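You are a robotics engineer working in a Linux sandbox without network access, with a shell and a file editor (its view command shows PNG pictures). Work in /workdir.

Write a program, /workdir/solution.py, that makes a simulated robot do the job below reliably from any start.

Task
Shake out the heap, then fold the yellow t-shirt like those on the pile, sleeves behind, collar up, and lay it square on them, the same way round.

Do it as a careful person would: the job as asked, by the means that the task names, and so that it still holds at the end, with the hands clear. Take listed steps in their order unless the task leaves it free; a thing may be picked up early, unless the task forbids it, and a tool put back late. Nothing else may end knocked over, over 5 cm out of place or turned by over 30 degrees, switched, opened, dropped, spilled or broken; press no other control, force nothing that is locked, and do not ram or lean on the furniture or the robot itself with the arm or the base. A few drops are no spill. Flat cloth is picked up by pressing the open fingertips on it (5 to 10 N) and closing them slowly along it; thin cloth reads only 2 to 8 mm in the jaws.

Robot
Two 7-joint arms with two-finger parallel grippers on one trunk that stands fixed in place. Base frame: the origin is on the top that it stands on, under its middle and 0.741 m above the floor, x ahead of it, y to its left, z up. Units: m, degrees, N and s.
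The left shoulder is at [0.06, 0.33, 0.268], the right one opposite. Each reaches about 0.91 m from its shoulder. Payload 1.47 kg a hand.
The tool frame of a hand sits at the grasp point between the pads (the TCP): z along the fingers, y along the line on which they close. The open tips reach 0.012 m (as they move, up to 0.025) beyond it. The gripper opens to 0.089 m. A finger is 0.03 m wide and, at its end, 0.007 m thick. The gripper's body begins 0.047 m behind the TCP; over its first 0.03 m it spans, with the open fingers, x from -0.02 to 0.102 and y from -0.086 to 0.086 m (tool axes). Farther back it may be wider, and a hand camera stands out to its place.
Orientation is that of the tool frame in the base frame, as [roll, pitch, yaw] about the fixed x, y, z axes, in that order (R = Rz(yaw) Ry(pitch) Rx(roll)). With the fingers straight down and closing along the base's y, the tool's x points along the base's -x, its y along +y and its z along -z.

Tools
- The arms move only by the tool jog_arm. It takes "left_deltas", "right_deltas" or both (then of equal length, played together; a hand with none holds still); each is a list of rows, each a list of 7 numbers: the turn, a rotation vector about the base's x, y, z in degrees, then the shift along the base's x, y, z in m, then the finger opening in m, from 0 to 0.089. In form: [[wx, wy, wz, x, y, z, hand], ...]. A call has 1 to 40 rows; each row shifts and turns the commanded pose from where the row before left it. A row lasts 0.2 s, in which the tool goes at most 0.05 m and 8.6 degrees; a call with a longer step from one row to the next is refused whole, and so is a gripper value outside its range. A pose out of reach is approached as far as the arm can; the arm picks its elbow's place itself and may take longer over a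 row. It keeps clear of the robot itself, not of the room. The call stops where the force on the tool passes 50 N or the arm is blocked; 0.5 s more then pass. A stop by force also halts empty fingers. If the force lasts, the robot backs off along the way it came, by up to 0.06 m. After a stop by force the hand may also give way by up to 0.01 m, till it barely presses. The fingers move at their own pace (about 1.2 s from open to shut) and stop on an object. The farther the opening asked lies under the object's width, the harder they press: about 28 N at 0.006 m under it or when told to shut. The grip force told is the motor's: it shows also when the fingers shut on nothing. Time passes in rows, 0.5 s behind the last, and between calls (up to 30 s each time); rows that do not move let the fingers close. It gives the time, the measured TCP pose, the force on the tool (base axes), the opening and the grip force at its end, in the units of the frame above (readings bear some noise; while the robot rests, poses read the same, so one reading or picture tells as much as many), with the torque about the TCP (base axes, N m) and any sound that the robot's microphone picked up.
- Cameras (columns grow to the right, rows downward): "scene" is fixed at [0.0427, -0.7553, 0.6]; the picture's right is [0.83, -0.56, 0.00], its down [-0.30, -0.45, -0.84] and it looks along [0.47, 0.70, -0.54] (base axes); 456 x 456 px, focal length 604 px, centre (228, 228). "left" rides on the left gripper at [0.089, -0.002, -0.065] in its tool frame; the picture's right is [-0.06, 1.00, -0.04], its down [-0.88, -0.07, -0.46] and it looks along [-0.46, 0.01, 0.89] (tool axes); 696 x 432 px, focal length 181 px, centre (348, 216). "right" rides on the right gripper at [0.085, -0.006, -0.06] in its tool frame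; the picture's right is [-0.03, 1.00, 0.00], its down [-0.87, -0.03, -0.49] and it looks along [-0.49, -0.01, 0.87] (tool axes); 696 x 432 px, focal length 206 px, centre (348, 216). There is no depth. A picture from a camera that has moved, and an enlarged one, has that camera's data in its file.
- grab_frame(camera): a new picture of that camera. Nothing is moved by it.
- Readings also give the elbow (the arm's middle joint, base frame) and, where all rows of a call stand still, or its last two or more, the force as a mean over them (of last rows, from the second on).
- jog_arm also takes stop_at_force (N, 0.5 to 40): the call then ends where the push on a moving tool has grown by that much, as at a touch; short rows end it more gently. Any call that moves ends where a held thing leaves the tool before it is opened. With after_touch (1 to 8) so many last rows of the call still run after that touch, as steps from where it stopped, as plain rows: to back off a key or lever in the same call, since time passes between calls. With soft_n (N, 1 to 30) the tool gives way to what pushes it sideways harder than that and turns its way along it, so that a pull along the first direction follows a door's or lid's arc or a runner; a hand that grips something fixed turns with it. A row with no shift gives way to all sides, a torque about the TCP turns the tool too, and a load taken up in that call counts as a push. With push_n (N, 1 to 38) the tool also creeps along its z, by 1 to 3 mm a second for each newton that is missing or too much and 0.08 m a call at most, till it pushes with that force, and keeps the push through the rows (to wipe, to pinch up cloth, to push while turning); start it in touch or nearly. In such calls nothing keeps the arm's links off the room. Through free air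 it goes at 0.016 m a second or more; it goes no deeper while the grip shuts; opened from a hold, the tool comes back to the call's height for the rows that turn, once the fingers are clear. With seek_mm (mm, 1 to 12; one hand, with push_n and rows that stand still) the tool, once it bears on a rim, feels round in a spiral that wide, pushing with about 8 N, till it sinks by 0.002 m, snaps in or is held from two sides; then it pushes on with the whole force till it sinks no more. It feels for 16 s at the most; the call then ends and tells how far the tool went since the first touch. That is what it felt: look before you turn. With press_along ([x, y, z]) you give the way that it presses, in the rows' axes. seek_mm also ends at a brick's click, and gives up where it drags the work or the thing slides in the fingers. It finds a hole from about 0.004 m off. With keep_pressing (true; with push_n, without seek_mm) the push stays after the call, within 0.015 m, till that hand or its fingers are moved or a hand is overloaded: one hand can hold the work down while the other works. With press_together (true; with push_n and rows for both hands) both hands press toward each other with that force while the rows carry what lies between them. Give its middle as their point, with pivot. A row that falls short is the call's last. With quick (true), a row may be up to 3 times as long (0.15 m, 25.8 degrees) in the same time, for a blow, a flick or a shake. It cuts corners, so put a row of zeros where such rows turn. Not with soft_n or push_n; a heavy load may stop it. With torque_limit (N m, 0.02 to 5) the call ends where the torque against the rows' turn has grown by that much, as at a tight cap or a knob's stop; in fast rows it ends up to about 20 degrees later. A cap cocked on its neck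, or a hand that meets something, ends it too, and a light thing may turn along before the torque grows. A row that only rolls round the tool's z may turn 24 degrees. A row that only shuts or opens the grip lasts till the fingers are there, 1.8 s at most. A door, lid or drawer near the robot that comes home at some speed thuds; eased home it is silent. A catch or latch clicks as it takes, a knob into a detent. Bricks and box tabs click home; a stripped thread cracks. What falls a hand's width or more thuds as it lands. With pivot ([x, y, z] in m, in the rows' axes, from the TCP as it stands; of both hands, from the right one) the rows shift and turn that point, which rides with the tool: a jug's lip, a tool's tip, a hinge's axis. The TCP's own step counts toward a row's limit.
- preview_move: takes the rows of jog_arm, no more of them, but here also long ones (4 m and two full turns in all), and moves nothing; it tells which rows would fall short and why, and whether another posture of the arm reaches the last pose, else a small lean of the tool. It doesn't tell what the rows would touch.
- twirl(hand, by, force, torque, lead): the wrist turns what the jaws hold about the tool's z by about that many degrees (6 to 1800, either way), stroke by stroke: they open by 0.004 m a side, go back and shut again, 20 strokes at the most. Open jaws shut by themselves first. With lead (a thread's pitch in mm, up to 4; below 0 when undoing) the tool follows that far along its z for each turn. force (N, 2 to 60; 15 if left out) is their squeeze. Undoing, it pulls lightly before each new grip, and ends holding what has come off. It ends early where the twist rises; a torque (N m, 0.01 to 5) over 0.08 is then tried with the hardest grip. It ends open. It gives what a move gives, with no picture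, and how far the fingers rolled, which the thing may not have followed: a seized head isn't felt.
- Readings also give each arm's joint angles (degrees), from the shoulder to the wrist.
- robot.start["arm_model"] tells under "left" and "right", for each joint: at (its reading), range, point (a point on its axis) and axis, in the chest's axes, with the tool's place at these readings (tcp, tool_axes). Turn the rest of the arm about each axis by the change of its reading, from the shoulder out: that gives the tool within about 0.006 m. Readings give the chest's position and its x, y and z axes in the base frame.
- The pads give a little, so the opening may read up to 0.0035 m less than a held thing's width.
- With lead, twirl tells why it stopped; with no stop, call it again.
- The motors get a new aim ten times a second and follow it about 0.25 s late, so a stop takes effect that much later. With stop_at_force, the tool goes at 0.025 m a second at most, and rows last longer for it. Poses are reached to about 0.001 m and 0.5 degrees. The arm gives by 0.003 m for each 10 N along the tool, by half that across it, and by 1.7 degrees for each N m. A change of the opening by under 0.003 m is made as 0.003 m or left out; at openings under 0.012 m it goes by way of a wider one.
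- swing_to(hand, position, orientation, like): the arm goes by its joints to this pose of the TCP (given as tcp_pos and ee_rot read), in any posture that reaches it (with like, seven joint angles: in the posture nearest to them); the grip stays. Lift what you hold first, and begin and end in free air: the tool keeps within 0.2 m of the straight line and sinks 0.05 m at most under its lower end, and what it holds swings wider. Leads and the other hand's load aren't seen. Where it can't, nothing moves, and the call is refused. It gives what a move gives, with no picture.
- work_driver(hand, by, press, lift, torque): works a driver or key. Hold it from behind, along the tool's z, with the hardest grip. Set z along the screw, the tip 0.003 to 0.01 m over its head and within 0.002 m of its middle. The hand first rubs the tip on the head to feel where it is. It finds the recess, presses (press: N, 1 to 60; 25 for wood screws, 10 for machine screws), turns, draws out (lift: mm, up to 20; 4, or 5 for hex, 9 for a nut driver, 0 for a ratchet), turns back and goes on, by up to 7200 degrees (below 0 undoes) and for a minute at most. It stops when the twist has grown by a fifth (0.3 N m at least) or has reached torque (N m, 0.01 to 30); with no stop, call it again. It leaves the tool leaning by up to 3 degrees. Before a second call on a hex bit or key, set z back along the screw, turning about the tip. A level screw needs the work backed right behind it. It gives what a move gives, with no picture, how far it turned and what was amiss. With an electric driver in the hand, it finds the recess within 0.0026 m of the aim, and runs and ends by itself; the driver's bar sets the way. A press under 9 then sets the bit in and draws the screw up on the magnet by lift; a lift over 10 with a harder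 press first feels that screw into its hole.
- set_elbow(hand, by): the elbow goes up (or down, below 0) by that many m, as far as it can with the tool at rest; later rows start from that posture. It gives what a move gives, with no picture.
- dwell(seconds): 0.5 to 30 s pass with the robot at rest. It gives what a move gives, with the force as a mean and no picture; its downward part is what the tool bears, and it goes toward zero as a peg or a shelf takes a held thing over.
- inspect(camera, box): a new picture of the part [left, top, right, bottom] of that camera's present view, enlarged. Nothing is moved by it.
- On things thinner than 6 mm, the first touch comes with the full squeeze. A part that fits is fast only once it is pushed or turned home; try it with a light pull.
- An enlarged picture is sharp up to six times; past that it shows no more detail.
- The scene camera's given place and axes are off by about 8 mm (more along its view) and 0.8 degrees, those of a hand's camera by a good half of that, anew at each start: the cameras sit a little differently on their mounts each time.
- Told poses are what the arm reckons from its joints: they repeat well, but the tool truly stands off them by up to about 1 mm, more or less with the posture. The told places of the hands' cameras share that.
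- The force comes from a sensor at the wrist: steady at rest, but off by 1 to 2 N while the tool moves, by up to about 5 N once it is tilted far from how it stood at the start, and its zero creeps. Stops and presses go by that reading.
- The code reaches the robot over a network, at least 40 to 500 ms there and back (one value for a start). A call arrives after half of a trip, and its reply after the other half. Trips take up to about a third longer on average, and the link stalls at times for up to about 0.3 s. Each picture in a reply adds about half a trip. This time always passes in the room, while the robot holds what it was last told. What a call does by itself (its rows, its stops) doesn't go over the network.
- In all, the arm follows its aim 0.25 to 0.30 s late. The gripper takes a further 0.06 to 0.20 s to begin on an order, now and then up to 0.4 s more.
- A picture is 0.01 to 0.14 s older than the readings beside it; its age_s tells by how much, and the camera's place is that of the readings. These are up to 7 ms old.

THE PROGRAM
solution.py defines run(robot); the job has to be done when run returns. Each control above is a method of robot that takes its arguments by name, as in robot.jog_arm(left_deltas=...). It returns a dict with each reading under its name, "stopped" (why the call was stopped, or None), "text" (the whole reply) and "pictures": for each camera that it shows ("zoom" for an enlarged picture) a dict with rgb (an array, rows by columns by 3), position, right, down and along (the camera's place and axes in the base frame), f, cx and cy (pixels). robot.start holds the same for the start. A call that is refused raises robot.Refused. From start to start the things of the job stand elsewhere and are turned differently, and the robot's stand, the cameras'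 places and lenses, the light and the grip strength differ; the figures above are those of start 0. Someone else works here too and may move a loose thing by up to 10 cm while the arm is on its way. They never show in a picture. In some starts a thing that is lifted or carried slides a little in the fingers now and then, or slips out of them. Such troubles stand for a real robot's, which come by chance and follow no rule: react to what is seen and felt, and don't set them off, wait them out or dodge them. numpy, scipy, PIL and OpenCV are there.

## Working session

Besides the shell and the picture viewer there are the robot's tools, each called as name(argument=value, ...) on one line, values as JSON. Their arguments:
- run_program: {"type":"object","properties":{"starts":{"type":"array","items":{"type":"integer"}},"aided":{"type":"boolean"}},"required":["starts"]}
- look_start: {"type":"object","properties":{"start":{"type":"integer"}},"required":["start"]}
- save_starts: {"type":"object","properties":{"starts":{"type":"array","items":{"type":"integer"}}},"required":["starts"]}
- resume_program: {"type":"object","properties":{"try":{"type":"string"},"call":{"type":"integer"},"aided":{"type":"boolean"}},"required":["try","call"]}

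Start 0 reads:
t: 0.0
left_tcp_pos: [0.3898, -0.038, 0.2987]
left_ee_rot: [-180.0, 0.0, 180.0]
left_wrist_force: [-0.3, -0.2, 0.1]
left_moment: [0.02, -0.03, 0.0]
left_width: 0.0888
left_gripper_force: 0.0
left_joint angles: [44.7, 2.9, 3.5, 101.9, -0.2, 75.2, -131.7]
left_elbow: [0.1051, 0.2809, 0.558]
right_tcp_pos: [0.3784, -0.5173, 0.3195]
right_ee_rot: [180.0, 0.0, -180.0]
right_wrist_force: [0.0, -0.1, 0.1]
right_moment: [0.01, -0.01, 0.0]
right_width: 0.0888
right_gripper_force: 0.1
right_joint angles: [-62.0, -24.2, 25.5, 122.9, 10.4, 79.3, 139.6]
right_elbow: [0.044, -0.252, 0.5549]
chest position: [-0.0001, 0.0, 0.2679]
chest axes: [[1.0, 0.0005, 0.0], [-0.0005, 1.0, 0.0], [0.0, 0.0, 1.0]]
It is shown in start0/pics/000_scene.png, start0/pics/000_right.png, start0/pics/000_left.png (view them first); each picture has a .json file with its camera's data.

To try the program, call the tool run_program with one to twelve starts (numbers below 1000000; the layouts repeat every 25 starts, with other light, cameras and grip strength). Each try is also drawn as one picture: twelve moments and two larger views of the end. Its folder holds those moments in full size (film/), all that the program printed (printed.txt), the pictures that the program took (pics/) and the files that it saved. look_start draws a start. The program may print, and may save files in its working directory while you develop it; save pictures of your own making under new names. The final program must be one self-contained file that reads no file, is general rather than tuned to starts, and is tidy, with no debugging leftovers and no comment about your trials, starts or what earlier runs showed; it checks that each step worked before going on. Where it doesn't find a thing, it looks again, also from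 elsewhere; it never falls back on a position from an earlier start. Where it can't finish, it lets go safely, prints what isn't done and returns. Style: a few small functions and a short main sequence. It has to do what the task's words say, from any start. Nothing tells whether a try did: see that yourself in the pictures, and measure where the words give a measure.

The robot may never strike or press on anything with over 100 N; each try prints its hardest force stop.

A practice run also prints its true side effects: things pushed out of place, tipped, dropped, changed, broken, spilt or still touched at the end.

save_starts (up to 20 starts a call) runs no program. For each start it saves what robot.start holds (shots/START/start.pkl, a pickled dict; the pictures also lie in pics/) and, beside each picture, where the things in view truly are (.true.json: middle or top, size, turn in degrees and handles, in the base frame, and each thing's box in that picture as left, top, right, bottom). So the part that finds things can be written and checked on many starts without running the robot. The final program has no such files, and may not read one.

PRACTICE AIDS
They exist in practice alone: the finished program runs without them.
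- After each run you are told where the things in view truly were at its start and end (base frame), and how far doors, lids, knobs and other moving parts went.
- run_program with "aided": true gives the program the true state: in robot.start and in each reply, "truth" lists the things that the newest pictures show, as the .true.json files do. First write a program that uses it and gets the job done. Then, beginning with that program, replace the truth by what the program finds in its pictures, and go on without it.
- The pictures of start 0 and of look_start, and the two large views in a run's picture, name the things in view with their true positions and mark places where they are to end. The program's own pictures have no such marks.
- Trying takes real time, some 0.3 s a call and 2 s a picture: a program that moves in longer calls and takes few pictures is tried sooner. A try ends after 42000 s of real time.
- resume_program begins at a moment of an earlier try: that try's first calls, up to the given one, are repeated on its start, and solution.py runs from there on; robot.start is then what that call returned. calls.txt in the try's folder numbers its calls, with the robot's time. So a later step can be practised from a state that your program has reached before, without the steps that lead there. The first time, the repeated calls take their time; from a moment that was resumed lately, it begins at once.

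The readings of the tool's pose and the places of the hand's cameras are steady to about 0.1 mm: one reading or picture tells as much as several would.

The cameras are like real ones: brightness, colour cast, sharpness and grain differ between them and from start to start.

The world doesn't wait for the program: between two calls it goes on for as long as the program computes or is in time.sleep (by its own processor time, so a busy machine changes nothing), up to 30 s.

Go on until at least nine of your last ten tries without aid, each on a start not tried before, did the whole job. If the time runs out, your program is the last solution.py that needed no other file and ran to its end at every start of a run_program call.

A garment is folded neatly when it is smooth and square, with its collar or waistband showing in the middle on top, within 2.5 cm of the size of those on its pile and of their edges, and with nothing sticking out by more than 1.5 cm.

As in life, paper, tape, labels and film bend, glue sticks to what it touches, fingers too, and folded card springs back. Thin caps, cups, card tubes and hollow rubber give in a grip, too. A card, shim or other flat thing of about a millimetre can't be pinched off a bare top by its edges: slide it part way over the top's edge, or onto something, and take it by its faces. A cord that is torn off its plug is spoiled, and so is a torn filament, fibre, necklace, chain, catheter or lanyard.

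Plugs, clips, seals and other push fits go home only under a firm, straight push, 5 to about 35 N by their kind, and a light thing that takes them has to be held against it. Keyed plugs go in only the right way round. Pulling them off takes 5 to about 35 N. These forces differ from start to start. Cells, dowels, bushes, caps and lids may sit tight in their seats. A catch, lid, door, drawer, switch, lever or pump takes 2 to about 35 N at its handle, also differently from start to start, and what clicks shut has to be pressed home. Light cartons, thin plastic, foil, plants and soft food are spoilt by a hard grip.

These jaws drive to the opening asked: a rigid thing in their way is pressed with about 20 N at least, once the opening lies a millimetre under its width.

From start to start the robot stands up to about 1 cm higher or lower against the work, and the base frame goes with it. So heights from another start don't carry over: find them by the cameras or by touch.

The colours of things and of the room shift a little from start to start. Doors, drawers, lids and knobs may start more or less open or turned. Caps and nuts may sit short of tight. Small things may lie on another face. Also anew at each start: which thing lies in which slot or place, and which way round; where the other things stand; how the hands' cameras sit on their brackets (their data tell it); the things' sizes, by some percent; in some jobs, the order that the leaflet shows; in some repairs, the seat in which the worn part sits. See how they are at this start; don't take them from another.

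```bash
cd /workdir; ls -laR . | head -50; cat start0/pics/*.json; nproc; free -g
```

```text
.:
total 16
drwxr-xr-x  4 agent agent 4096 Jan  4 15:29 .
drwxr-xr-x 22 root  root  4096 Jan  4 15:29 ..
drwxr-xr-x  2 agent agent 4096 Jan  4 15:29 pics
drwxr-xr-x  3 agent agent 4096 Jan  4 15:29 start0

./pics:
total 8
drwxr-xr-x 2 agent agent 4096 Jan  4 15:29 .
drwxr-xr-x 4 agent agent 4096 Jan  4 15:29 ..

./start0:
total 12
drwxr-xr-x 3 agent agent 4096 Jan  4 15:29 .
drwxr-xr-x 4 agent agent 4096 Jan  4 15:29 ..
drwxr-xr-x 2 agent agent 4096 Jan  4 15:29 pics

./start0/pics:
total 1200
drwxr-xr-x 2 agent agent   4096 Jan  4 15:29 .
drwxr-xr-x 3 agent agent   4096 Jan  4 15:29 ..
-rw-r--r-- 1 agent agent    197 Jan  1  1970 000_left.json
-rw-r--r-- 1 agent agent 449378 Jan  1  1970 000_left.png
-rw-r--r-- 1 agent agent    198 Jan  1  1970 000_right.json
-rw-r--r-- 1 agent agent 424021 Jan  1  1970 000_right.png
-rw-r--r-- 1 agent agent    192 Jan  1  1970 000_scene.json
-rw-r--r-- 1 agent agent 330588 Jan  1  1970 000_scene.png
{"position": [0.2986, -0.0398, 0.3639], "right": [0.0585, 0.9976, 0.037], "down": [0.8835, -0.069, 0.4634], "along": [0.4648, 0.0056, -0.8854], "f": 181.1, "cx": 348.0, "cy": 216.0, "age_s": 0.129}{"position": [0.2925, -0.5226, 0.3794], "right": [0.0301, 0.9996, 0.0014], "down": [0.8726, -0.027, 0.4877], "along": [0.4876, -0.0135, -0.873], "f": 205.7, "cx": 348.0, "cy": 216.0, "age_s": 0.117}{"position": [0.0427, -0.7553, 0.6], "right": [0.8312, -0.556, 0.0], "down": [-0.2998, -0.4482, -0.8422], "along": [0.4683, 0.7, -0.5392], "f": 604.2, "cx": 228.0, "cy": 228.0, "age_s": 0.128}2
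               total        used        free      shared  buff/cache   available
Mem:               3           0           3           0           0           3
Swap:              0           0           0
```

View /workdir/start0/pics/000_scene.png

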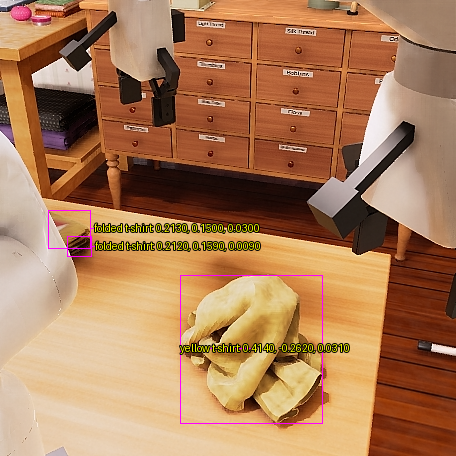

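View /workdir/start0/pics/000_right.png

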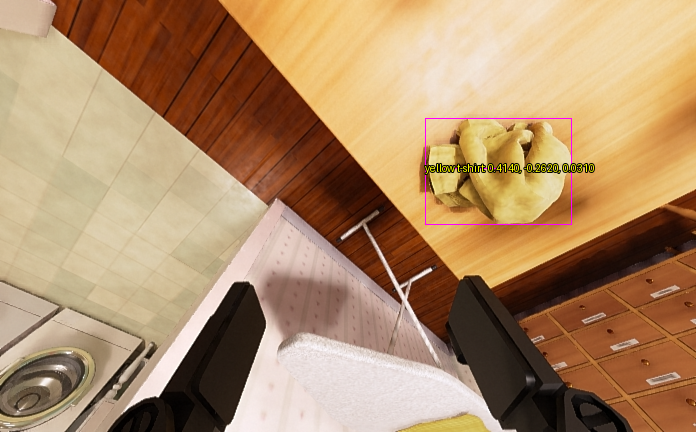

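View /workdir/start0/pics/000_left.png

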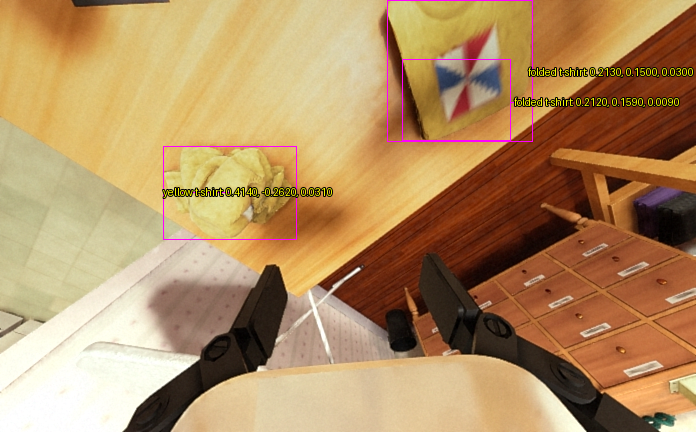

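save_starts(starts=[0,1,2,3,4,5,6,7,8,9,10,11])

```text
shots/0: start.pkl, pics/000_scene.true.json, pics/000_right.true.json, pics/000_left.true.json
shots/1: start.pkl, pics/000_scene.true.json, pics/000_right.true.json, pics/000_left.true.json
shots/2: start.pkl, pics/000_scene.true.json, pics/000_right.true.json, pics/000_left.true.json
shots/3: start.pkl, pics/000_scene.true.json, pics/000_right.true.json, pics/000_left.true.json
shots/4: start.pkl, pics/000_scene.true.json, pics/000_right.true.json, pics/000_left.true.json
shots/5: start.pkl, pics/000_scene.true.json, pics/000_right.true.json, pics/000_left.true.json
shots/6: start.pkl, pics/000_scene.true.json, pics/000_right.true.json, pics/000_left.true.json
shots/7: start.pkl, pics/000_scene.true.json, pics/000_right.true.json, pics/000_left.true.json
shots/8: start.pkl, pics/000_scene.true.json, pics/000_right.true.json, pics/000_left.true.json
shots/9: start.pkl, pics/000_scene.true.json, pics/000_right.true.json, pics/000_left.true.json
shots/10: start.pkl, pics/000_scene.true.json, pics/000_right.true.json, pics/000_left.true.json
shots/11: start.pkl, pics/000_scene.true.json, pics/000_right.true.json, pics/000_left.true.json
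```

look_start(start=1)

```text
t: 0.0
left_tcp_pos: [0.3892, -0.0408, 0.2795]
left_ee_rot: [-179.9, 0.1, -180.0]
left_wrist_force: [0.0, 0.0, 0.0]
left_moment: [0.01, -0.01, 0.0]
left_width: 0.0887
left_gripper_force: 0.0
left_joint angles: [41.1, 3.4, 7.6, 104.4, -0.5, 72.1, -131.2]
left_elbow: [0.1079, 0.279, 0.557]
right_tcp_pos: [0.396, -0.5038, 0.2738]
right_ee_rot: [-179.9, 0.0, 180.0]
right_wrist_force: [0.0, 0.0, -0.2]
right_moment: [0.0, 0.0, 0.0]
right_width: 0.0887
right_gripper_force: 0.0
right_joint angles: [-68.5, -24.1, 35.2, 128.3, 14.3, 72.3, 139.8]
right_elbow: [0.059, -0.2441, 0.5531]
chest position: [0.0002, -0.0, 0.2679]
chest axes: [[1.0, 0.0, 0.0], [0.0, 1.0, 0.0], [0.0, 0.0, 1.0]]
pictures: runs/002_start1/pics/000_scene.png, runs/002_start1/pics/000_right.png, runs/002_start1/pics/000_left.png
```

```bash
cd /workdir; for i in 0 1 2 3 4 5 6 7 8 9 10 11; do echo == $i; cat shots/$i/pics/000_left.true.json; echo; done; python3 -c "
import pickle
d=pickle.load(open('shots/0/start.pkl','rb'))
for k,v in d.items():
    if k!='pictures': print(k,':',v)
print({k:{a:(b if a!='rgb' else b.shape) for a,b in v.items()} for k,v in d['pictures'].items()})
"; pip list 2>/dev/null; which gcc g++ cc clang; python3 --version
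```

```text
== 0
{"time_s": 0.0, "things": [{"name": "yellow t-shirt", "centre": [0.414, -0.262, 0.031], "corners": [[0.368, -0.381, 0.007], [0.456, -0.362, 0.0], [0.43, -0.141, 0.002], [0.375, -0.156, 0.002]], "top_z": 0.11, "own_corners": [[0.353, -0.211, 0.0], [0.411, -0.255, 0.0], [0.382, -0.368, 0.0], [0.426, -0.169, 0.0]], "lies_open": 0.2, "neck": [0.459, -0.336, 0.004], "box": [163, 146, 296, 239]}, {"name": "folded t-shirt", "centre": [0.213, 0.15, 0.03], "size": [0.189, 0.229, 0.021], "yaw": 113.0, "tilt": 0, "foot_top_z": [0.02, 0.04], "box": [387, 0, 532, 141]}, {"name": "folded t-shirt", "centre": [0.212, 0.159, 0.009], "size": [0.189, 0.229, 0.021], "yaw": 110.0, "tilt": 0, "foot_top_z": [-0.004, 0.021], "box": [402, 59, 510, 140]}]}
== 1
{"time_s": 0.0, "things": [{"name": "yellow t-shirt", "centre": [0.461, -0.301, 0.022], "corners": [[0.374, -0.394, -0.001], [0.462, -0.41, -0.008], [0.521, -0.195, -0.006], [0.465, -0.188, -0.006]], "top_z": 0.101, "own_corners": [[0.424, -0.231, -0.008], [0.461, -0.293, -0.008], [0.392, -0.387, -0.009], [0.508, -0.219, -0.009]], "lies_open": 0.21, "neck": [0.475, -0.387, -0.005], "box": [153, 156, 285, 259]}, {"name": "folded t-shirt", "centre": [0.29, 0.132, 0.021], "size": [0.189, 0.229, 0.021], "yaw": 107.0, "tilt": 0, "foot_top_z": [0.011, 0.032], "box": [387, 0, 544, 169]}, {"name": "folded t-shirt", "centre": [0.294, 0.138, 0.0], "size": [0.189, 0.229, 0.021], "yaw": 105.0, "tilt": 0, "foot_top_z": [-0.012, 0.013], "box": [409, 123, 420, 165]}]}
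== 2
{"time_s": 0.0, "things": [{"name": "yellow t-shirt", "centre": [0.257, -0.275, 0.031], "corners": [[0.159, -0.356, 0.008], [0.245, -0.383, 0.001], [0.33, -0.178, 0.003], [0.275, -0.164, 0.003]], "top_z": 0.11, "own_corners": [[0.229, -0.201, 0.001], [0.258, -0.268, 0.001], [0.178, -0.352, 0.0], [0.314, -0.2, 0.0]], "lies_open": 0.21, "neck": [0.261, -0.362, 0.005], "box": [108, 0, 294, 81]}, {"name": "folded t-shirt", "centre": [0.385, 0.188, 0.031], "size": [0.189, 0.229, 0.021], "yaw": 115.0, "tilt": 0, "foot_top_z": [0.02, 0.041], "box": [463, 0, 626, 193]}, {"name": "folded t-shirt", "centre": [0.384, 0.2, 0.009], "size": [0.189, 0.229, 0.021], "yaw": 113.0, "tilt": 0, "foot_top_z": [-0.003, 0.022], "box": [463, 59, 485, 189]}]}
== 3
{"time_s": 0.0, "things": [{"name": "yellow t-shirt", "centre": [0.478, -0.181, 0.03], "corners": [[0.461, -0.307, 0.007], [0.542, -0.268, 0.0], [0.465, -0.059, 0.002], [0.415, -0.087, 0.002]], "top_z": 0.11, "own_corners": [[0.407, -0.146, 0.0], [0.474, -0.174, 0.0], [0.472, -0.291, -0.001], [0.468, -0.087, -0.001]], "lies_open": 0.21, "neck": [0.54, -0.242, 0.004], "box": [220, 114, 337, 204]}]}
== 4
{"time_s": 0.0, "things": [{"name": "yellow t-shirt", "centre": [0.39, -0.269, 0.023], "corners": [[0.339, -0.386, 0.0], [0.428, -0.371, -0.007], [0.411, -0.149, -0.005], [0.356, -0.161, -0.005]], "top_z": 0.102, "own_corners": [[0.331, -0.216, -0.007], [0.388, -0.262, -0.007], [0.354, -0.373, -0.008], [0.407, -0.176, -0.008]], "lies_open": 0.21, "neck": [0.432, -0.345, -0.004], "box": [88, 63, 259, 180]}, {"name": "folded t-shirt", "centre": [0.215, 0.068, 0.022], "size": [0.189, 0.229, 0.021], "yaw": 102.0, "tilt": 0, "foot_top_z": [0.012, 0.033], "box": [320, 0, 458, 74]}, {"name": "folded t-shirt", "centre": [0.219, 0.075, 0.001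], "size": [0.189, 0.229, 0.021], "yaw": 100.0, "tilt": 0, "foot_top_z": [-0.011, 0.014], "box": [340, 39, 447, 77]}]}
== 5
{"time_s": 0.0, "things": [{"name": "yellow t-shirt", "centre": [0.397, -0.376, 0.024], "corners": [[0.348, -0.493, 0.001], [0.436, -0.477, -0.006], [0.418, -0.255, -0.004], [0.362, -0.268, -0.004]], "top_z": 0.104, "own_corners": [[0.338, -0.323, -0.006], [0.395, -0.368, -0.006], [0.362, -0.48, -0.006], [0.413, -0.283, -0.006]], "lies_open": 0.2, "neck": [0.441, -0.451, -0.002], "box": [87, 122, 238, 221]}, {"name": "folded t-shirt", "centre": [0.252, 0.111, 0.024], "size": [0.189, 0.229, 0.021], "yaw": 159.0, "tilt": 0, "foot_top_z": [0.013, 0.034], "box": [355, 0, 534, 125]}, {"name": "folded t-shirt", "centre": [0.243, 0.117, 0.003], "size": [0.189, 0.229, 0.021], "yaw": 157.0, "tilt": 0, "foot_top_z": [-0.01, 0.015]}]}
== 6
{"time_s": 0.0, "things": [{"name": "yellow t-shirt", "centre": [0.31, -0.425, 0.024], "corners": [[0.191, -0.47, 0.0], [0.264, -0.523, -0.007], [0.411, -0.356, -0.005], [0.363, -0.325, -0.005]], "top_z": 0.103, "own_corners": [[0.307, -0.346, -0.007], [0.314, -0.418, -0.007], [0.21, -0.472, -0.007], [0.388, -0.371, -0.007]], "lies_open": 0.21, "neck": [0.286, -0.508, -0.003], "box": [0, 0, 161, 166]}, {"name": "folded t-shirt", "centre": [0.44, 0.112, 0.023], "size": [0.189, 0.229, 0.021], "yaw": 64.0, "tilt": 0, "foot_top_z": [0.013, 0.033], "box": [369, 117, 527, 263]}, {"name": "folded t-shirt", "centre": [0.447, 0.114, 0.002], "size": [0.189, 0.229, 0.021], "yaw": 61.0, "tilt": 0, "foot_top_z": [-0.011, 0.014], "box": [368, 156, 414, 225]}]}
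== 7
{"time_s": 0.0, "things": [{"name": "yellow t-shirt", "centre": [0.558, -0.257, 0.025], "corners": [[0.504, -0.373, 0.002], [0.593, -0.36, -0.005], [0.582, -0.138, -0.003], [0.526, -0.149, -0.003]], "top_z": 0.105, "own_corners": [[0.5, -0.203, -0.005], [0.556, -0.25, -0.005], [0.52, -0.361, -0.005], [0.576, -0.165, -0.005]], "lies_open": 0.21, "neck": [0.599, -0.334, -0.001], "box": [190, 198, 305, 279]}, {"name": "folded t-shirt", "centre": [0.323, 0.069, 0.025], "size": [0.189, 0.229, 0.021], "yaw": 153.0, "tilt": 0, "foot_top_z": [0.014, 0.035], "box": [335, 27, 485, 185]}, {"name": "folded t-shirt", "centre": [0.32, 0.069, 0.004], "size": [0.189, 0.229, 0.021], "yaw": 150.0, "tilt": 0, "foot_top_z": [-0.009, 0.016], "box": [340, 27, 436, 115]}]}
== 8
{"time_s": 0.0, "things": [{"name": "yellow t-shirt", "centre": [0.55, -0.364, 0.025], "corners": [[0.502, -0.482, 0.002], [0.59, -0.465, -0.005], [0.569, -0.244, -0.003], [0.513, -0.258, -0.003]], "top_z": 0.104, "own_corners": [[0.49, -0.312, -0.005], [0.548, -0.357, -0.005], [0.517, -0.47, -0.006], [0.564, -0.271, -0.006]], "lies_open": 0.21, "neck": [0.594, -0.439, -0.002], "box": [100, 153, 239, 244]}, {"name": "folded t-shirt", "centre": [0.277, 0.059, 0.024], "size": [0.189, 0.229, 0.021], "yaw": 112.0, "tilt": 0, "foot_top_z": [0.014, 0.035], "box": [316, 0, 466, 100]}, {"name": "folded t-shirt", "centre": [0.279, 0.065, 0.003], "size": [0.189, 0.229, 0.021], "yaw": 109.0, "tilt": 0, "foot_top_z": [-0.009, 0.016], "box": [370, 51, 460, 99]}]}
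== 9
{"time_s": 0.0, "things": [{"name": "yellow t-shirt", "centre": [0.579, -0.291, 0.027], "corners": [[0.506, -0.396, 0.003], [0.596, -0.399, -0.003], [0.624, -0.178, -0.002], [0.567, -0.179, -0.001]], "top_z": 0.106, "own_corners": [[0.532, -0.227, -0.004], [0.578, -0.284, -0.004], [0.523, -0.387, -0.004], [0.614, -0.204, -0.004]], "lies_open": 0.21, "neck": [0.605, -0.374, 0.0], "box": [71, 184, 248, 313]}, {"name": "folded t-shirt", "centre": [0.349, 0.19, 0.026], "size": [0.189, 0.229, 0.021], "yaw": 122.0, "tilt": 0, "foot_top_z": [0.016, 0.037], "box": [407, 0, 595, 172]}, {"name": "folded t-shirt", "centre": [0.342, 0.202, 0.005], "size": [0.189, 0.229, 0.021], "yaw": 119.0, "tilt": 0, "foot_top_z": [-0.007, 0.017], "box": [430, 90, 464, 169]}]}
== 10
{"time_s": 0.0, "things": [{"name": "yellow t-shirt", "centre": [0.53, -0.305, 0.03], "corners": [[0.492, -0.427, 0.006], [0.579, -0.402, -0.001], [0.537, -0.184, 0.001], [0.483, -0.202, 0.001]], "top_z": 0.109, "own_corners": [[0.465, -0.259, -0.001], [0.527, -0.298, -0.001], [0.506, -0.413, -0.001], [0.535, -0.211, -0.001]], "lies_open": 0.21, "neck": [0.58, -0.376, 0.003], "box": [146, 162, 269, 246]}, {"name": "folded t-shirt", "centre": [0.276, 0.118, 0.029], "size": [0.189, 0.229, 0.021], "yaw": 117.0, "tilt": 0, "foot_top_z": [0.019, 0.039], "box": [361, 0, 490, 159]}, {"name": "folded t-shirt", "centre": [0.271, 0.129, 0.008], "size": [0.189, 0.229, 0.021], "yaw": 115.0, "tilt": 0, "foot_top_z": [-0.005, 0.02]}]}
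== 11
{"time_s": 0.0, "things": [{"name": "yellow t-shirt", "centre": [0.522, -0.235, 0.023], "corners": [[0.461, -0.346, 0.0], [0.55, -0.339, -0.007], [0.553, -0.117, -0.005], [0.497, -0.125, -0.005]], "top_z": 0.102, "own_corners": [[0.468, -0.176, -0.007], [0.52, -0.227, -0.007], [0.477, -0.336, -0.008], [0.546, -0.144, -0.008]], "lies_open": 0.21, "neck": [0.557, -0.314, -0.004], "box": [215, 172, 323, 263]}, {"name": "folded t-shirt", "centre": [0.224, 0.203, 0.022], "size": [0.189, 0.229, 0.021], "yaw": 138.0, "tilt": 0, "foot_top_z": [0.012, 0.033], "box": [460, 0, 649, 163]}, {"name": "folded t-shirt", "centre": [0.218, 0.21, 0.001], "size": [0.189, 0.229, 0.021], "yaw": 135.0, "tilt": 0, "foot_top_z": [-0.011, 0.014], "box": [461, 53, 516, 160]}]}
stopped : None
text : t: 0.0
left_tcp_pos: [0.3898, -0.038, 0.2987]
left_ee_rot: [-180.0, 0.0, 180.0]
left_wrist_force: [-0.3, -0.2, 0.1]
left_moment: [0.02, -0.03, 0.0]
left_width: 0.0888
left_gripper_force: 0.0
left_joint angles: [44.7, 2.9, 3.5, 101.9, -0.2, 75.2, -131.7]
left_elbow: [0.1051, 0.2809, 0.558]
right_tcp_pos: [0.3784, -0.5173, 0.3195]
right_ee_rot: [180.0, 0.0, -180.0]
right_wrist_force: [0.0, -0.1, 0.1]
right_moment: [0.01, -0.01, 0.0]
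right_width: 0.0888
right_gripper_force: 0.1
right_joint angles: [-62.0, -24.2, 25.5, 122.9, 10.4, 79.3, 139.6]
right_elbow: [0.044, -0.252, 0.5549]
chest position: [-0.0001, 0.0, 0.2679]
chest axes: [[1.0, 0.0005, 0.0], [-0.0005, 1.0, 0.0], [0.0, 0.0, 1.0]]
t : 0.0
left_tcp_pos : [0.3898, -0.038, 0.2987]
left_ee_rot : [-180.0, 0.0, 180.0]
left_wrist_force : [-0.3, -0.2, 0.1]
left_moment : [0.02, -0.03, 0.0]
left_width : 0.0888
left_gripper_force : 0.0
left_joint angles : [44.7, 2.9, 3.5, 101.9, -0.2, 75.2, -131.7]
left_elbow : [0.1051, 0.2809, 0.558]
right_tcp_pos : [0.3784, -0.5173, 0.3195]
right_ee_rot : [180.0, 0.0, -180.0]
right_wrist_force : [0.0, -0.1, 0.1]
right_moment : [0.01, -0.01, 0.0]
right_width : 0.0888
right_gripper_force : 0.1
right_joint angles : [-62.0, -24.2, 25.5, 122.9, 10.4, 79.3, 139.6]
right_elbow : [0.044, -0.252, 0.5549]
chest position : [-0.0001, 0.0, 0.2679]
chest axes : [[1.0, 0.0005, 0.0], [-0.0005, 1.0, 0.0], [0.0, 0.0, 1.0]]
arm_model : {'left': {'at': [44.73, 2.89, 3.51, 101.94, -0.19, 75.17, -131.73], 'range': [[-175.0, 175.0], [-116.0, 118.0], [-175.0, 175.0], [-3.0, 181.0], [-175.0, 175.0], [-95.0, 178.0], [-175.0, 175.0]], 'point': [[0.06, 0.33, 0.0], [0.06, 0.33, 0.0], [0.0705, 0.3196, 0.2927], [0.1054, 0.2805, 0.29], [0.3391, 0.0187, 0.2774], [0.3391, 0.0187, 0.2774], [0.3898, -0.038, 0.1804]], 'axis': [[0.0, 0.0, -1.0], [0.7038, 0.7104, 0.0], [-0.0358, 0.0354, -0.9987], [0.7458, 0.6661, -0.0031], [-0.6434, 0.7215, 0.2557], [0.7464, 0.6655, 0.0001], [-0.0003, 0.0001, 1.0]], 'slides': [False, False, False, False, False, False, False], 'tcp': [0.3898, -0.038, 0.0306], 'tool_axes': [[-1.0, 0.0002, -0.0003], [0.0002, 1.0, -0.0001], [0.0003, -0.0001, -1.0]]}, 'right': {'at': [-61.99, -24.16, 25.52, 122.87, 10.36, 79.3, 139.62], 'range':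 [[-175.0, 175.0], [-116.0, 118.0], [-175.0, 175.0], [-3.0, 181.0], [-175.0, 175.0], [-95.0, 178.0], [-175.0, 175.0]], 'point': [[0.06, -0.33, 0.0], [0.06, -0.33, 0.0], [0.0037, -0.2241, 0.2674], [0.0439, -0.2517, 0.2868], [0.3201, -0.4683, 0.2983], [0.3201, -0.4683, 0.2983], [0.3781, -0.5175, 0.2014]], 'axis': [[0.0, 0.0, 1.0], [0.8828, 0.4697, 0.0], [-0.1922, 0.3614, 0.9124], [0.6121, 0.7709, -0.1764], [0.7486, -0.6367, -0.185], [0.6479, 0.7617, 0.0004], [0.0007, -0.0001, -1.0]], 'slides': [False, False, False, False, False, False, False], 'tcp': [0.3782, -0.5175, 0.0516], 'tool_axes': [[-1.0, 0.0001, -0.0007], [0.0001, 1.0, -0.0001], [0.0007, -0.0001, -1.0]]}}
{'scene': {'position': array([ 0.0427, -0.7553,  0.6   ]), 'right': array([ 0.8312, -0.556 ,  0.    ]), 'down': array([-0.2998, -0.4482, -0.8422]), 'along': array([ 0.4683,  0.7   , -0.5392]), 'f': 604.2, 'cx': 228.0, 'cy': 228.0, 'age_s': 0.128, 'rgb': (456, 456, 3)}, 'right': {'position': array([ 0.2925, -0.5226,  0.3794]), 'right': array([0.0301, 0.9996, 0.0014]), 'down': array([ 0.8726, -0.027 ,  0.4877]), 'along': array([ 0.4876, -0.0135, -0.873 ]), 'f': 205.7, 'cx': 348.0, 'cy': 216.0, 'age_s': 0.117, 'rgb': (432, 696, 3)}, 'left': {'position': array([ 0.2986, -0.0398,  0.3639]), 'right': array([0.0585, 0.9976, 0.037 ]), 'down': array([ 0.8835, -0.069 ,  0.4634]), 'along': array([ 0.4648,  0.0056, -0.8854]), 'f': 181.1, 'cx': 348.0, 'cy': 216.0, 'age_s': 0.129, 'rgb': (432, 696, 3)}}
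Python 3.13.15which: no gcc in (/usr/local/sbin:/usr/local/bin:/usr/sbin:/usr/bin:/sbin:/bin)
which: no g++ in (/usr/local/sbin:/usr/local/bin:/usr/sbin:/usr/bin:/sbin:/bin)
which: no cc in (/usr/local/sbin:/usr/local/bin:/usr/sbin:/usr/bin:/sbin:/bin)
which: no clang in (/usr/local/sbin:/usr/local/bin:/usr/sbin:/usr/bin:/sbin:/bin)
```

```bash
cd /workdir; python3 -c "
from PIL import Image
for n,rng in enumerate([range(0,4),range(4,8),range(8,12)]):
    W=Image.new('RGB',(456+696*2,456*4))
    for j,i in enumerate(rng):
        W.paste(Image.open(f'shots/{i}/pics/000_scene.png'),(0,456*j))
        W.paste(Image.open(f'shots/{i}/pics/000_right.png'),(456,456*j))
        W.paste(Image.open(f'shots/{i}/pics/000_left.png'),(456+696,456*j))
    W.save(f'/tmp/s{n}.png')
"
```

```text
(no output)
```

View /tmp/s0.png

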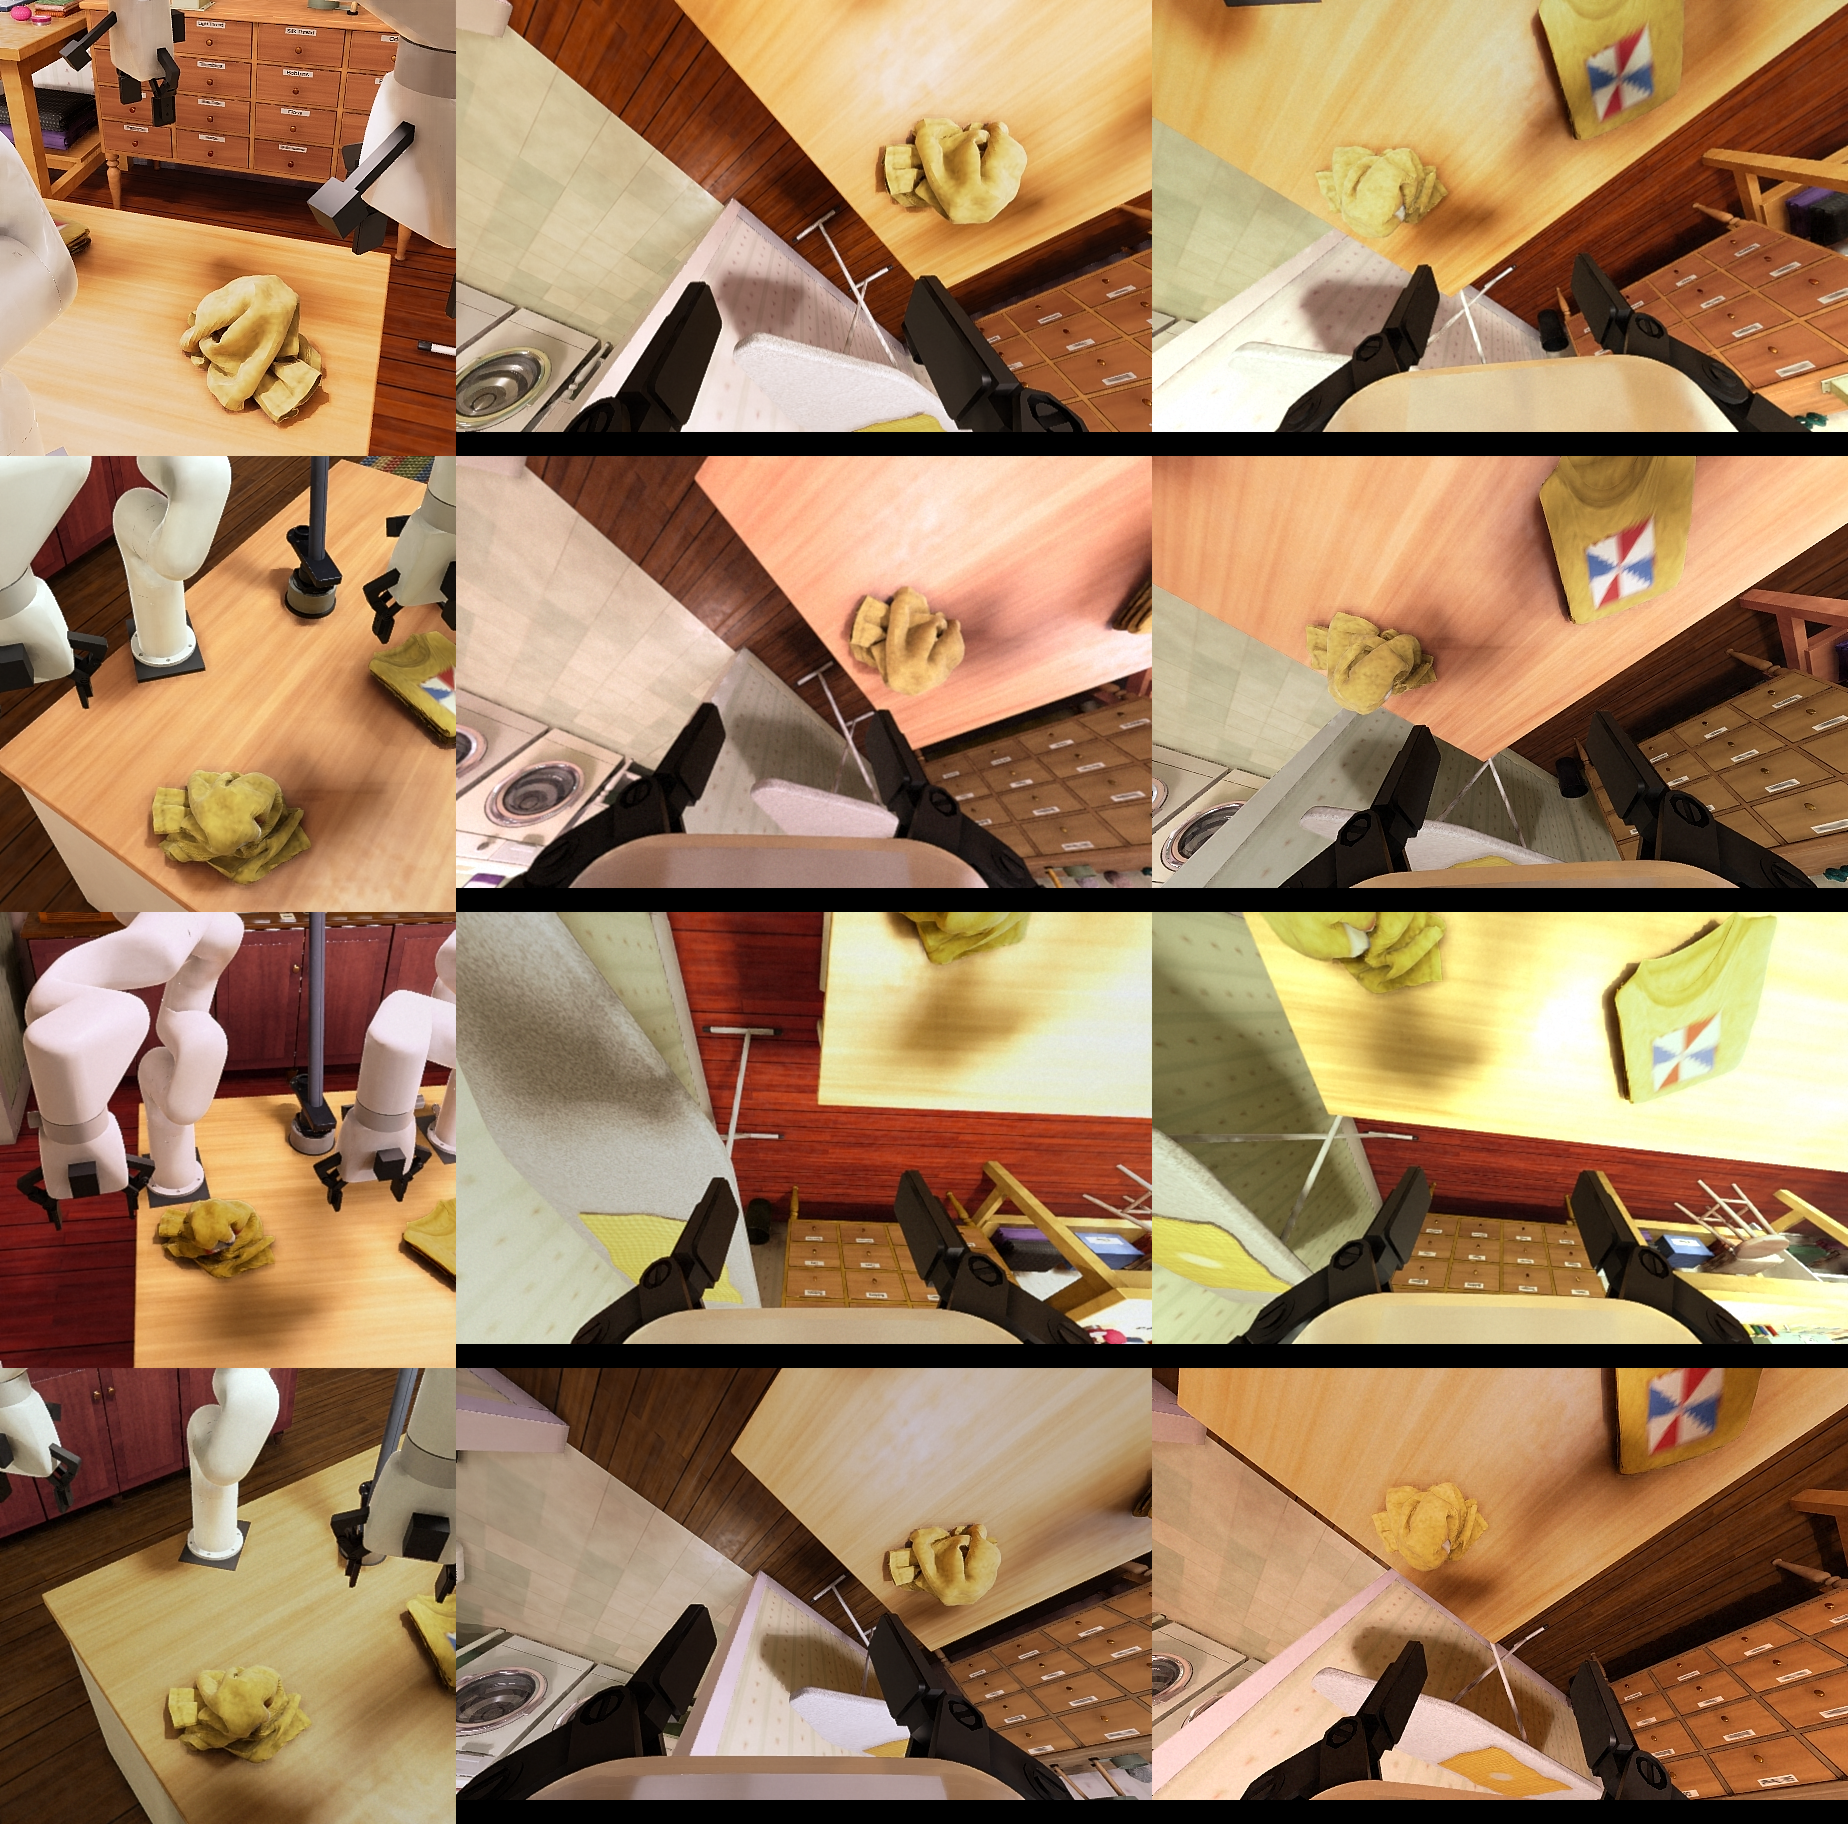

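View /tmp/s1.png

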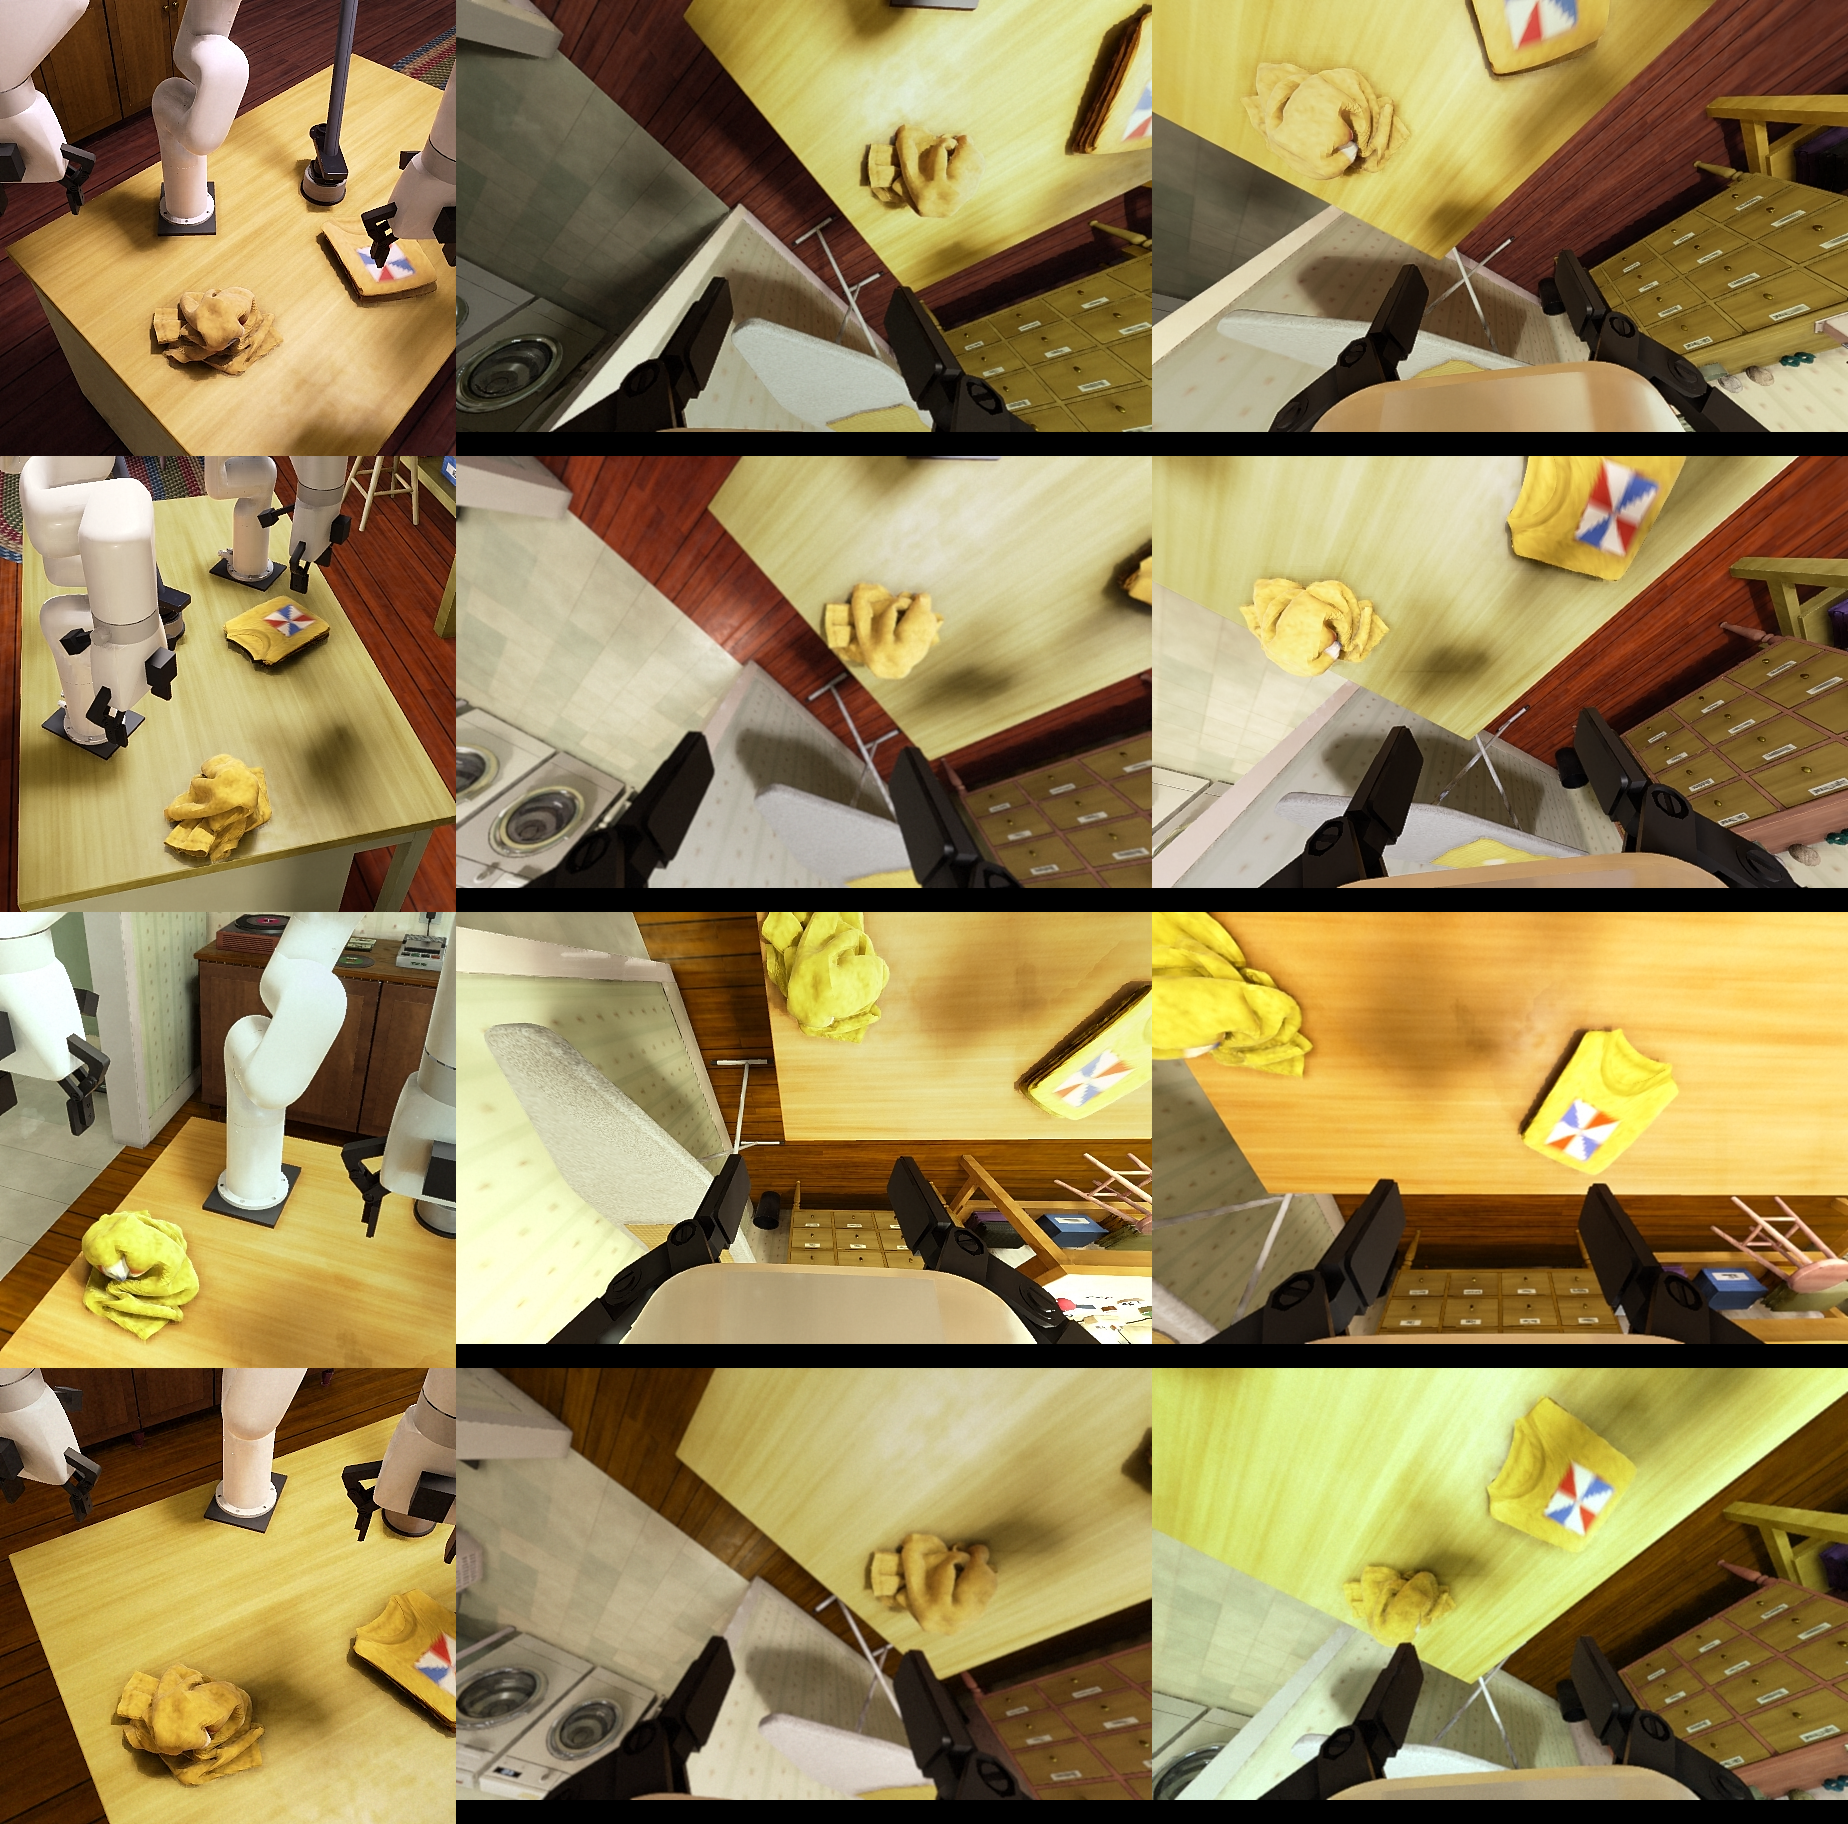

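save_starts(starts=[12,13,14,15,16,17,18,19,20,21,22,23,24,25,26,27])

```text
shots/12: start.pkl, pics/000_scene.true.json, pics/000_right.true.json, pics/000_left.true.json
shots/13: start.pkl, pics/000_scene.true.json, pics/000_right.true.json, pics/000_left.true.json
shots/14: start.pkl, pics/000_scene.true.json, pics/000_right.true.json, pics/000_left.true.json
shots/15: start.pkl, pics/000_scene.true.json, pics/000_right.true.json, pics/000_left.true.json
shots/16: start.pkl, pics/000_scene.true.json, pics/000_right.true.json, pics/000_left.true.json
shots/17: start.pkl, pics/000_scene.true.json, pics/000_right.true.json, pics/000_left.true.json
shots/18: start.pkl, pics/000_scene.true.json, pics/000_right.true.json, pics/000_left.true.json
shots/19: start.pkl, pics/000_scene.true.json, pics/000_right.true.json, pics/000_left.true.json
shots/20: start.pkl, pics/000_scene.true.json, pics/000_right.true.json, pics/000_left.true.json
shots/21: start.pkl, pics/000_scene.true.json, pics/000_right.true.json, pics/000_left.true.json
shots/22: start.pkl, pics/000_scene.true.json, pics/000_right.true.json, pics/000_left.true.json
shots/23: start.pkl, pics/000_scene.true.json, pics/000_right.true.json, pics/000_left.true.json
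shots/24: start.pkl, pics/000_scene.true.json, pics/000_right.true.json, pics/000_left.true.json
shots/25: start.pkl, pics/000_scene.true.json, pics/000_right.true.json, pics/000_left.true.json
shots/26: start.pkl, pics/000_scene.true.json, pics/000_right.true.json, pics/000_left.true.json
shots/27: start.pkl, pics/000_scene.true.json, pics/000_right.true.json, pics/000_left.true.json
```

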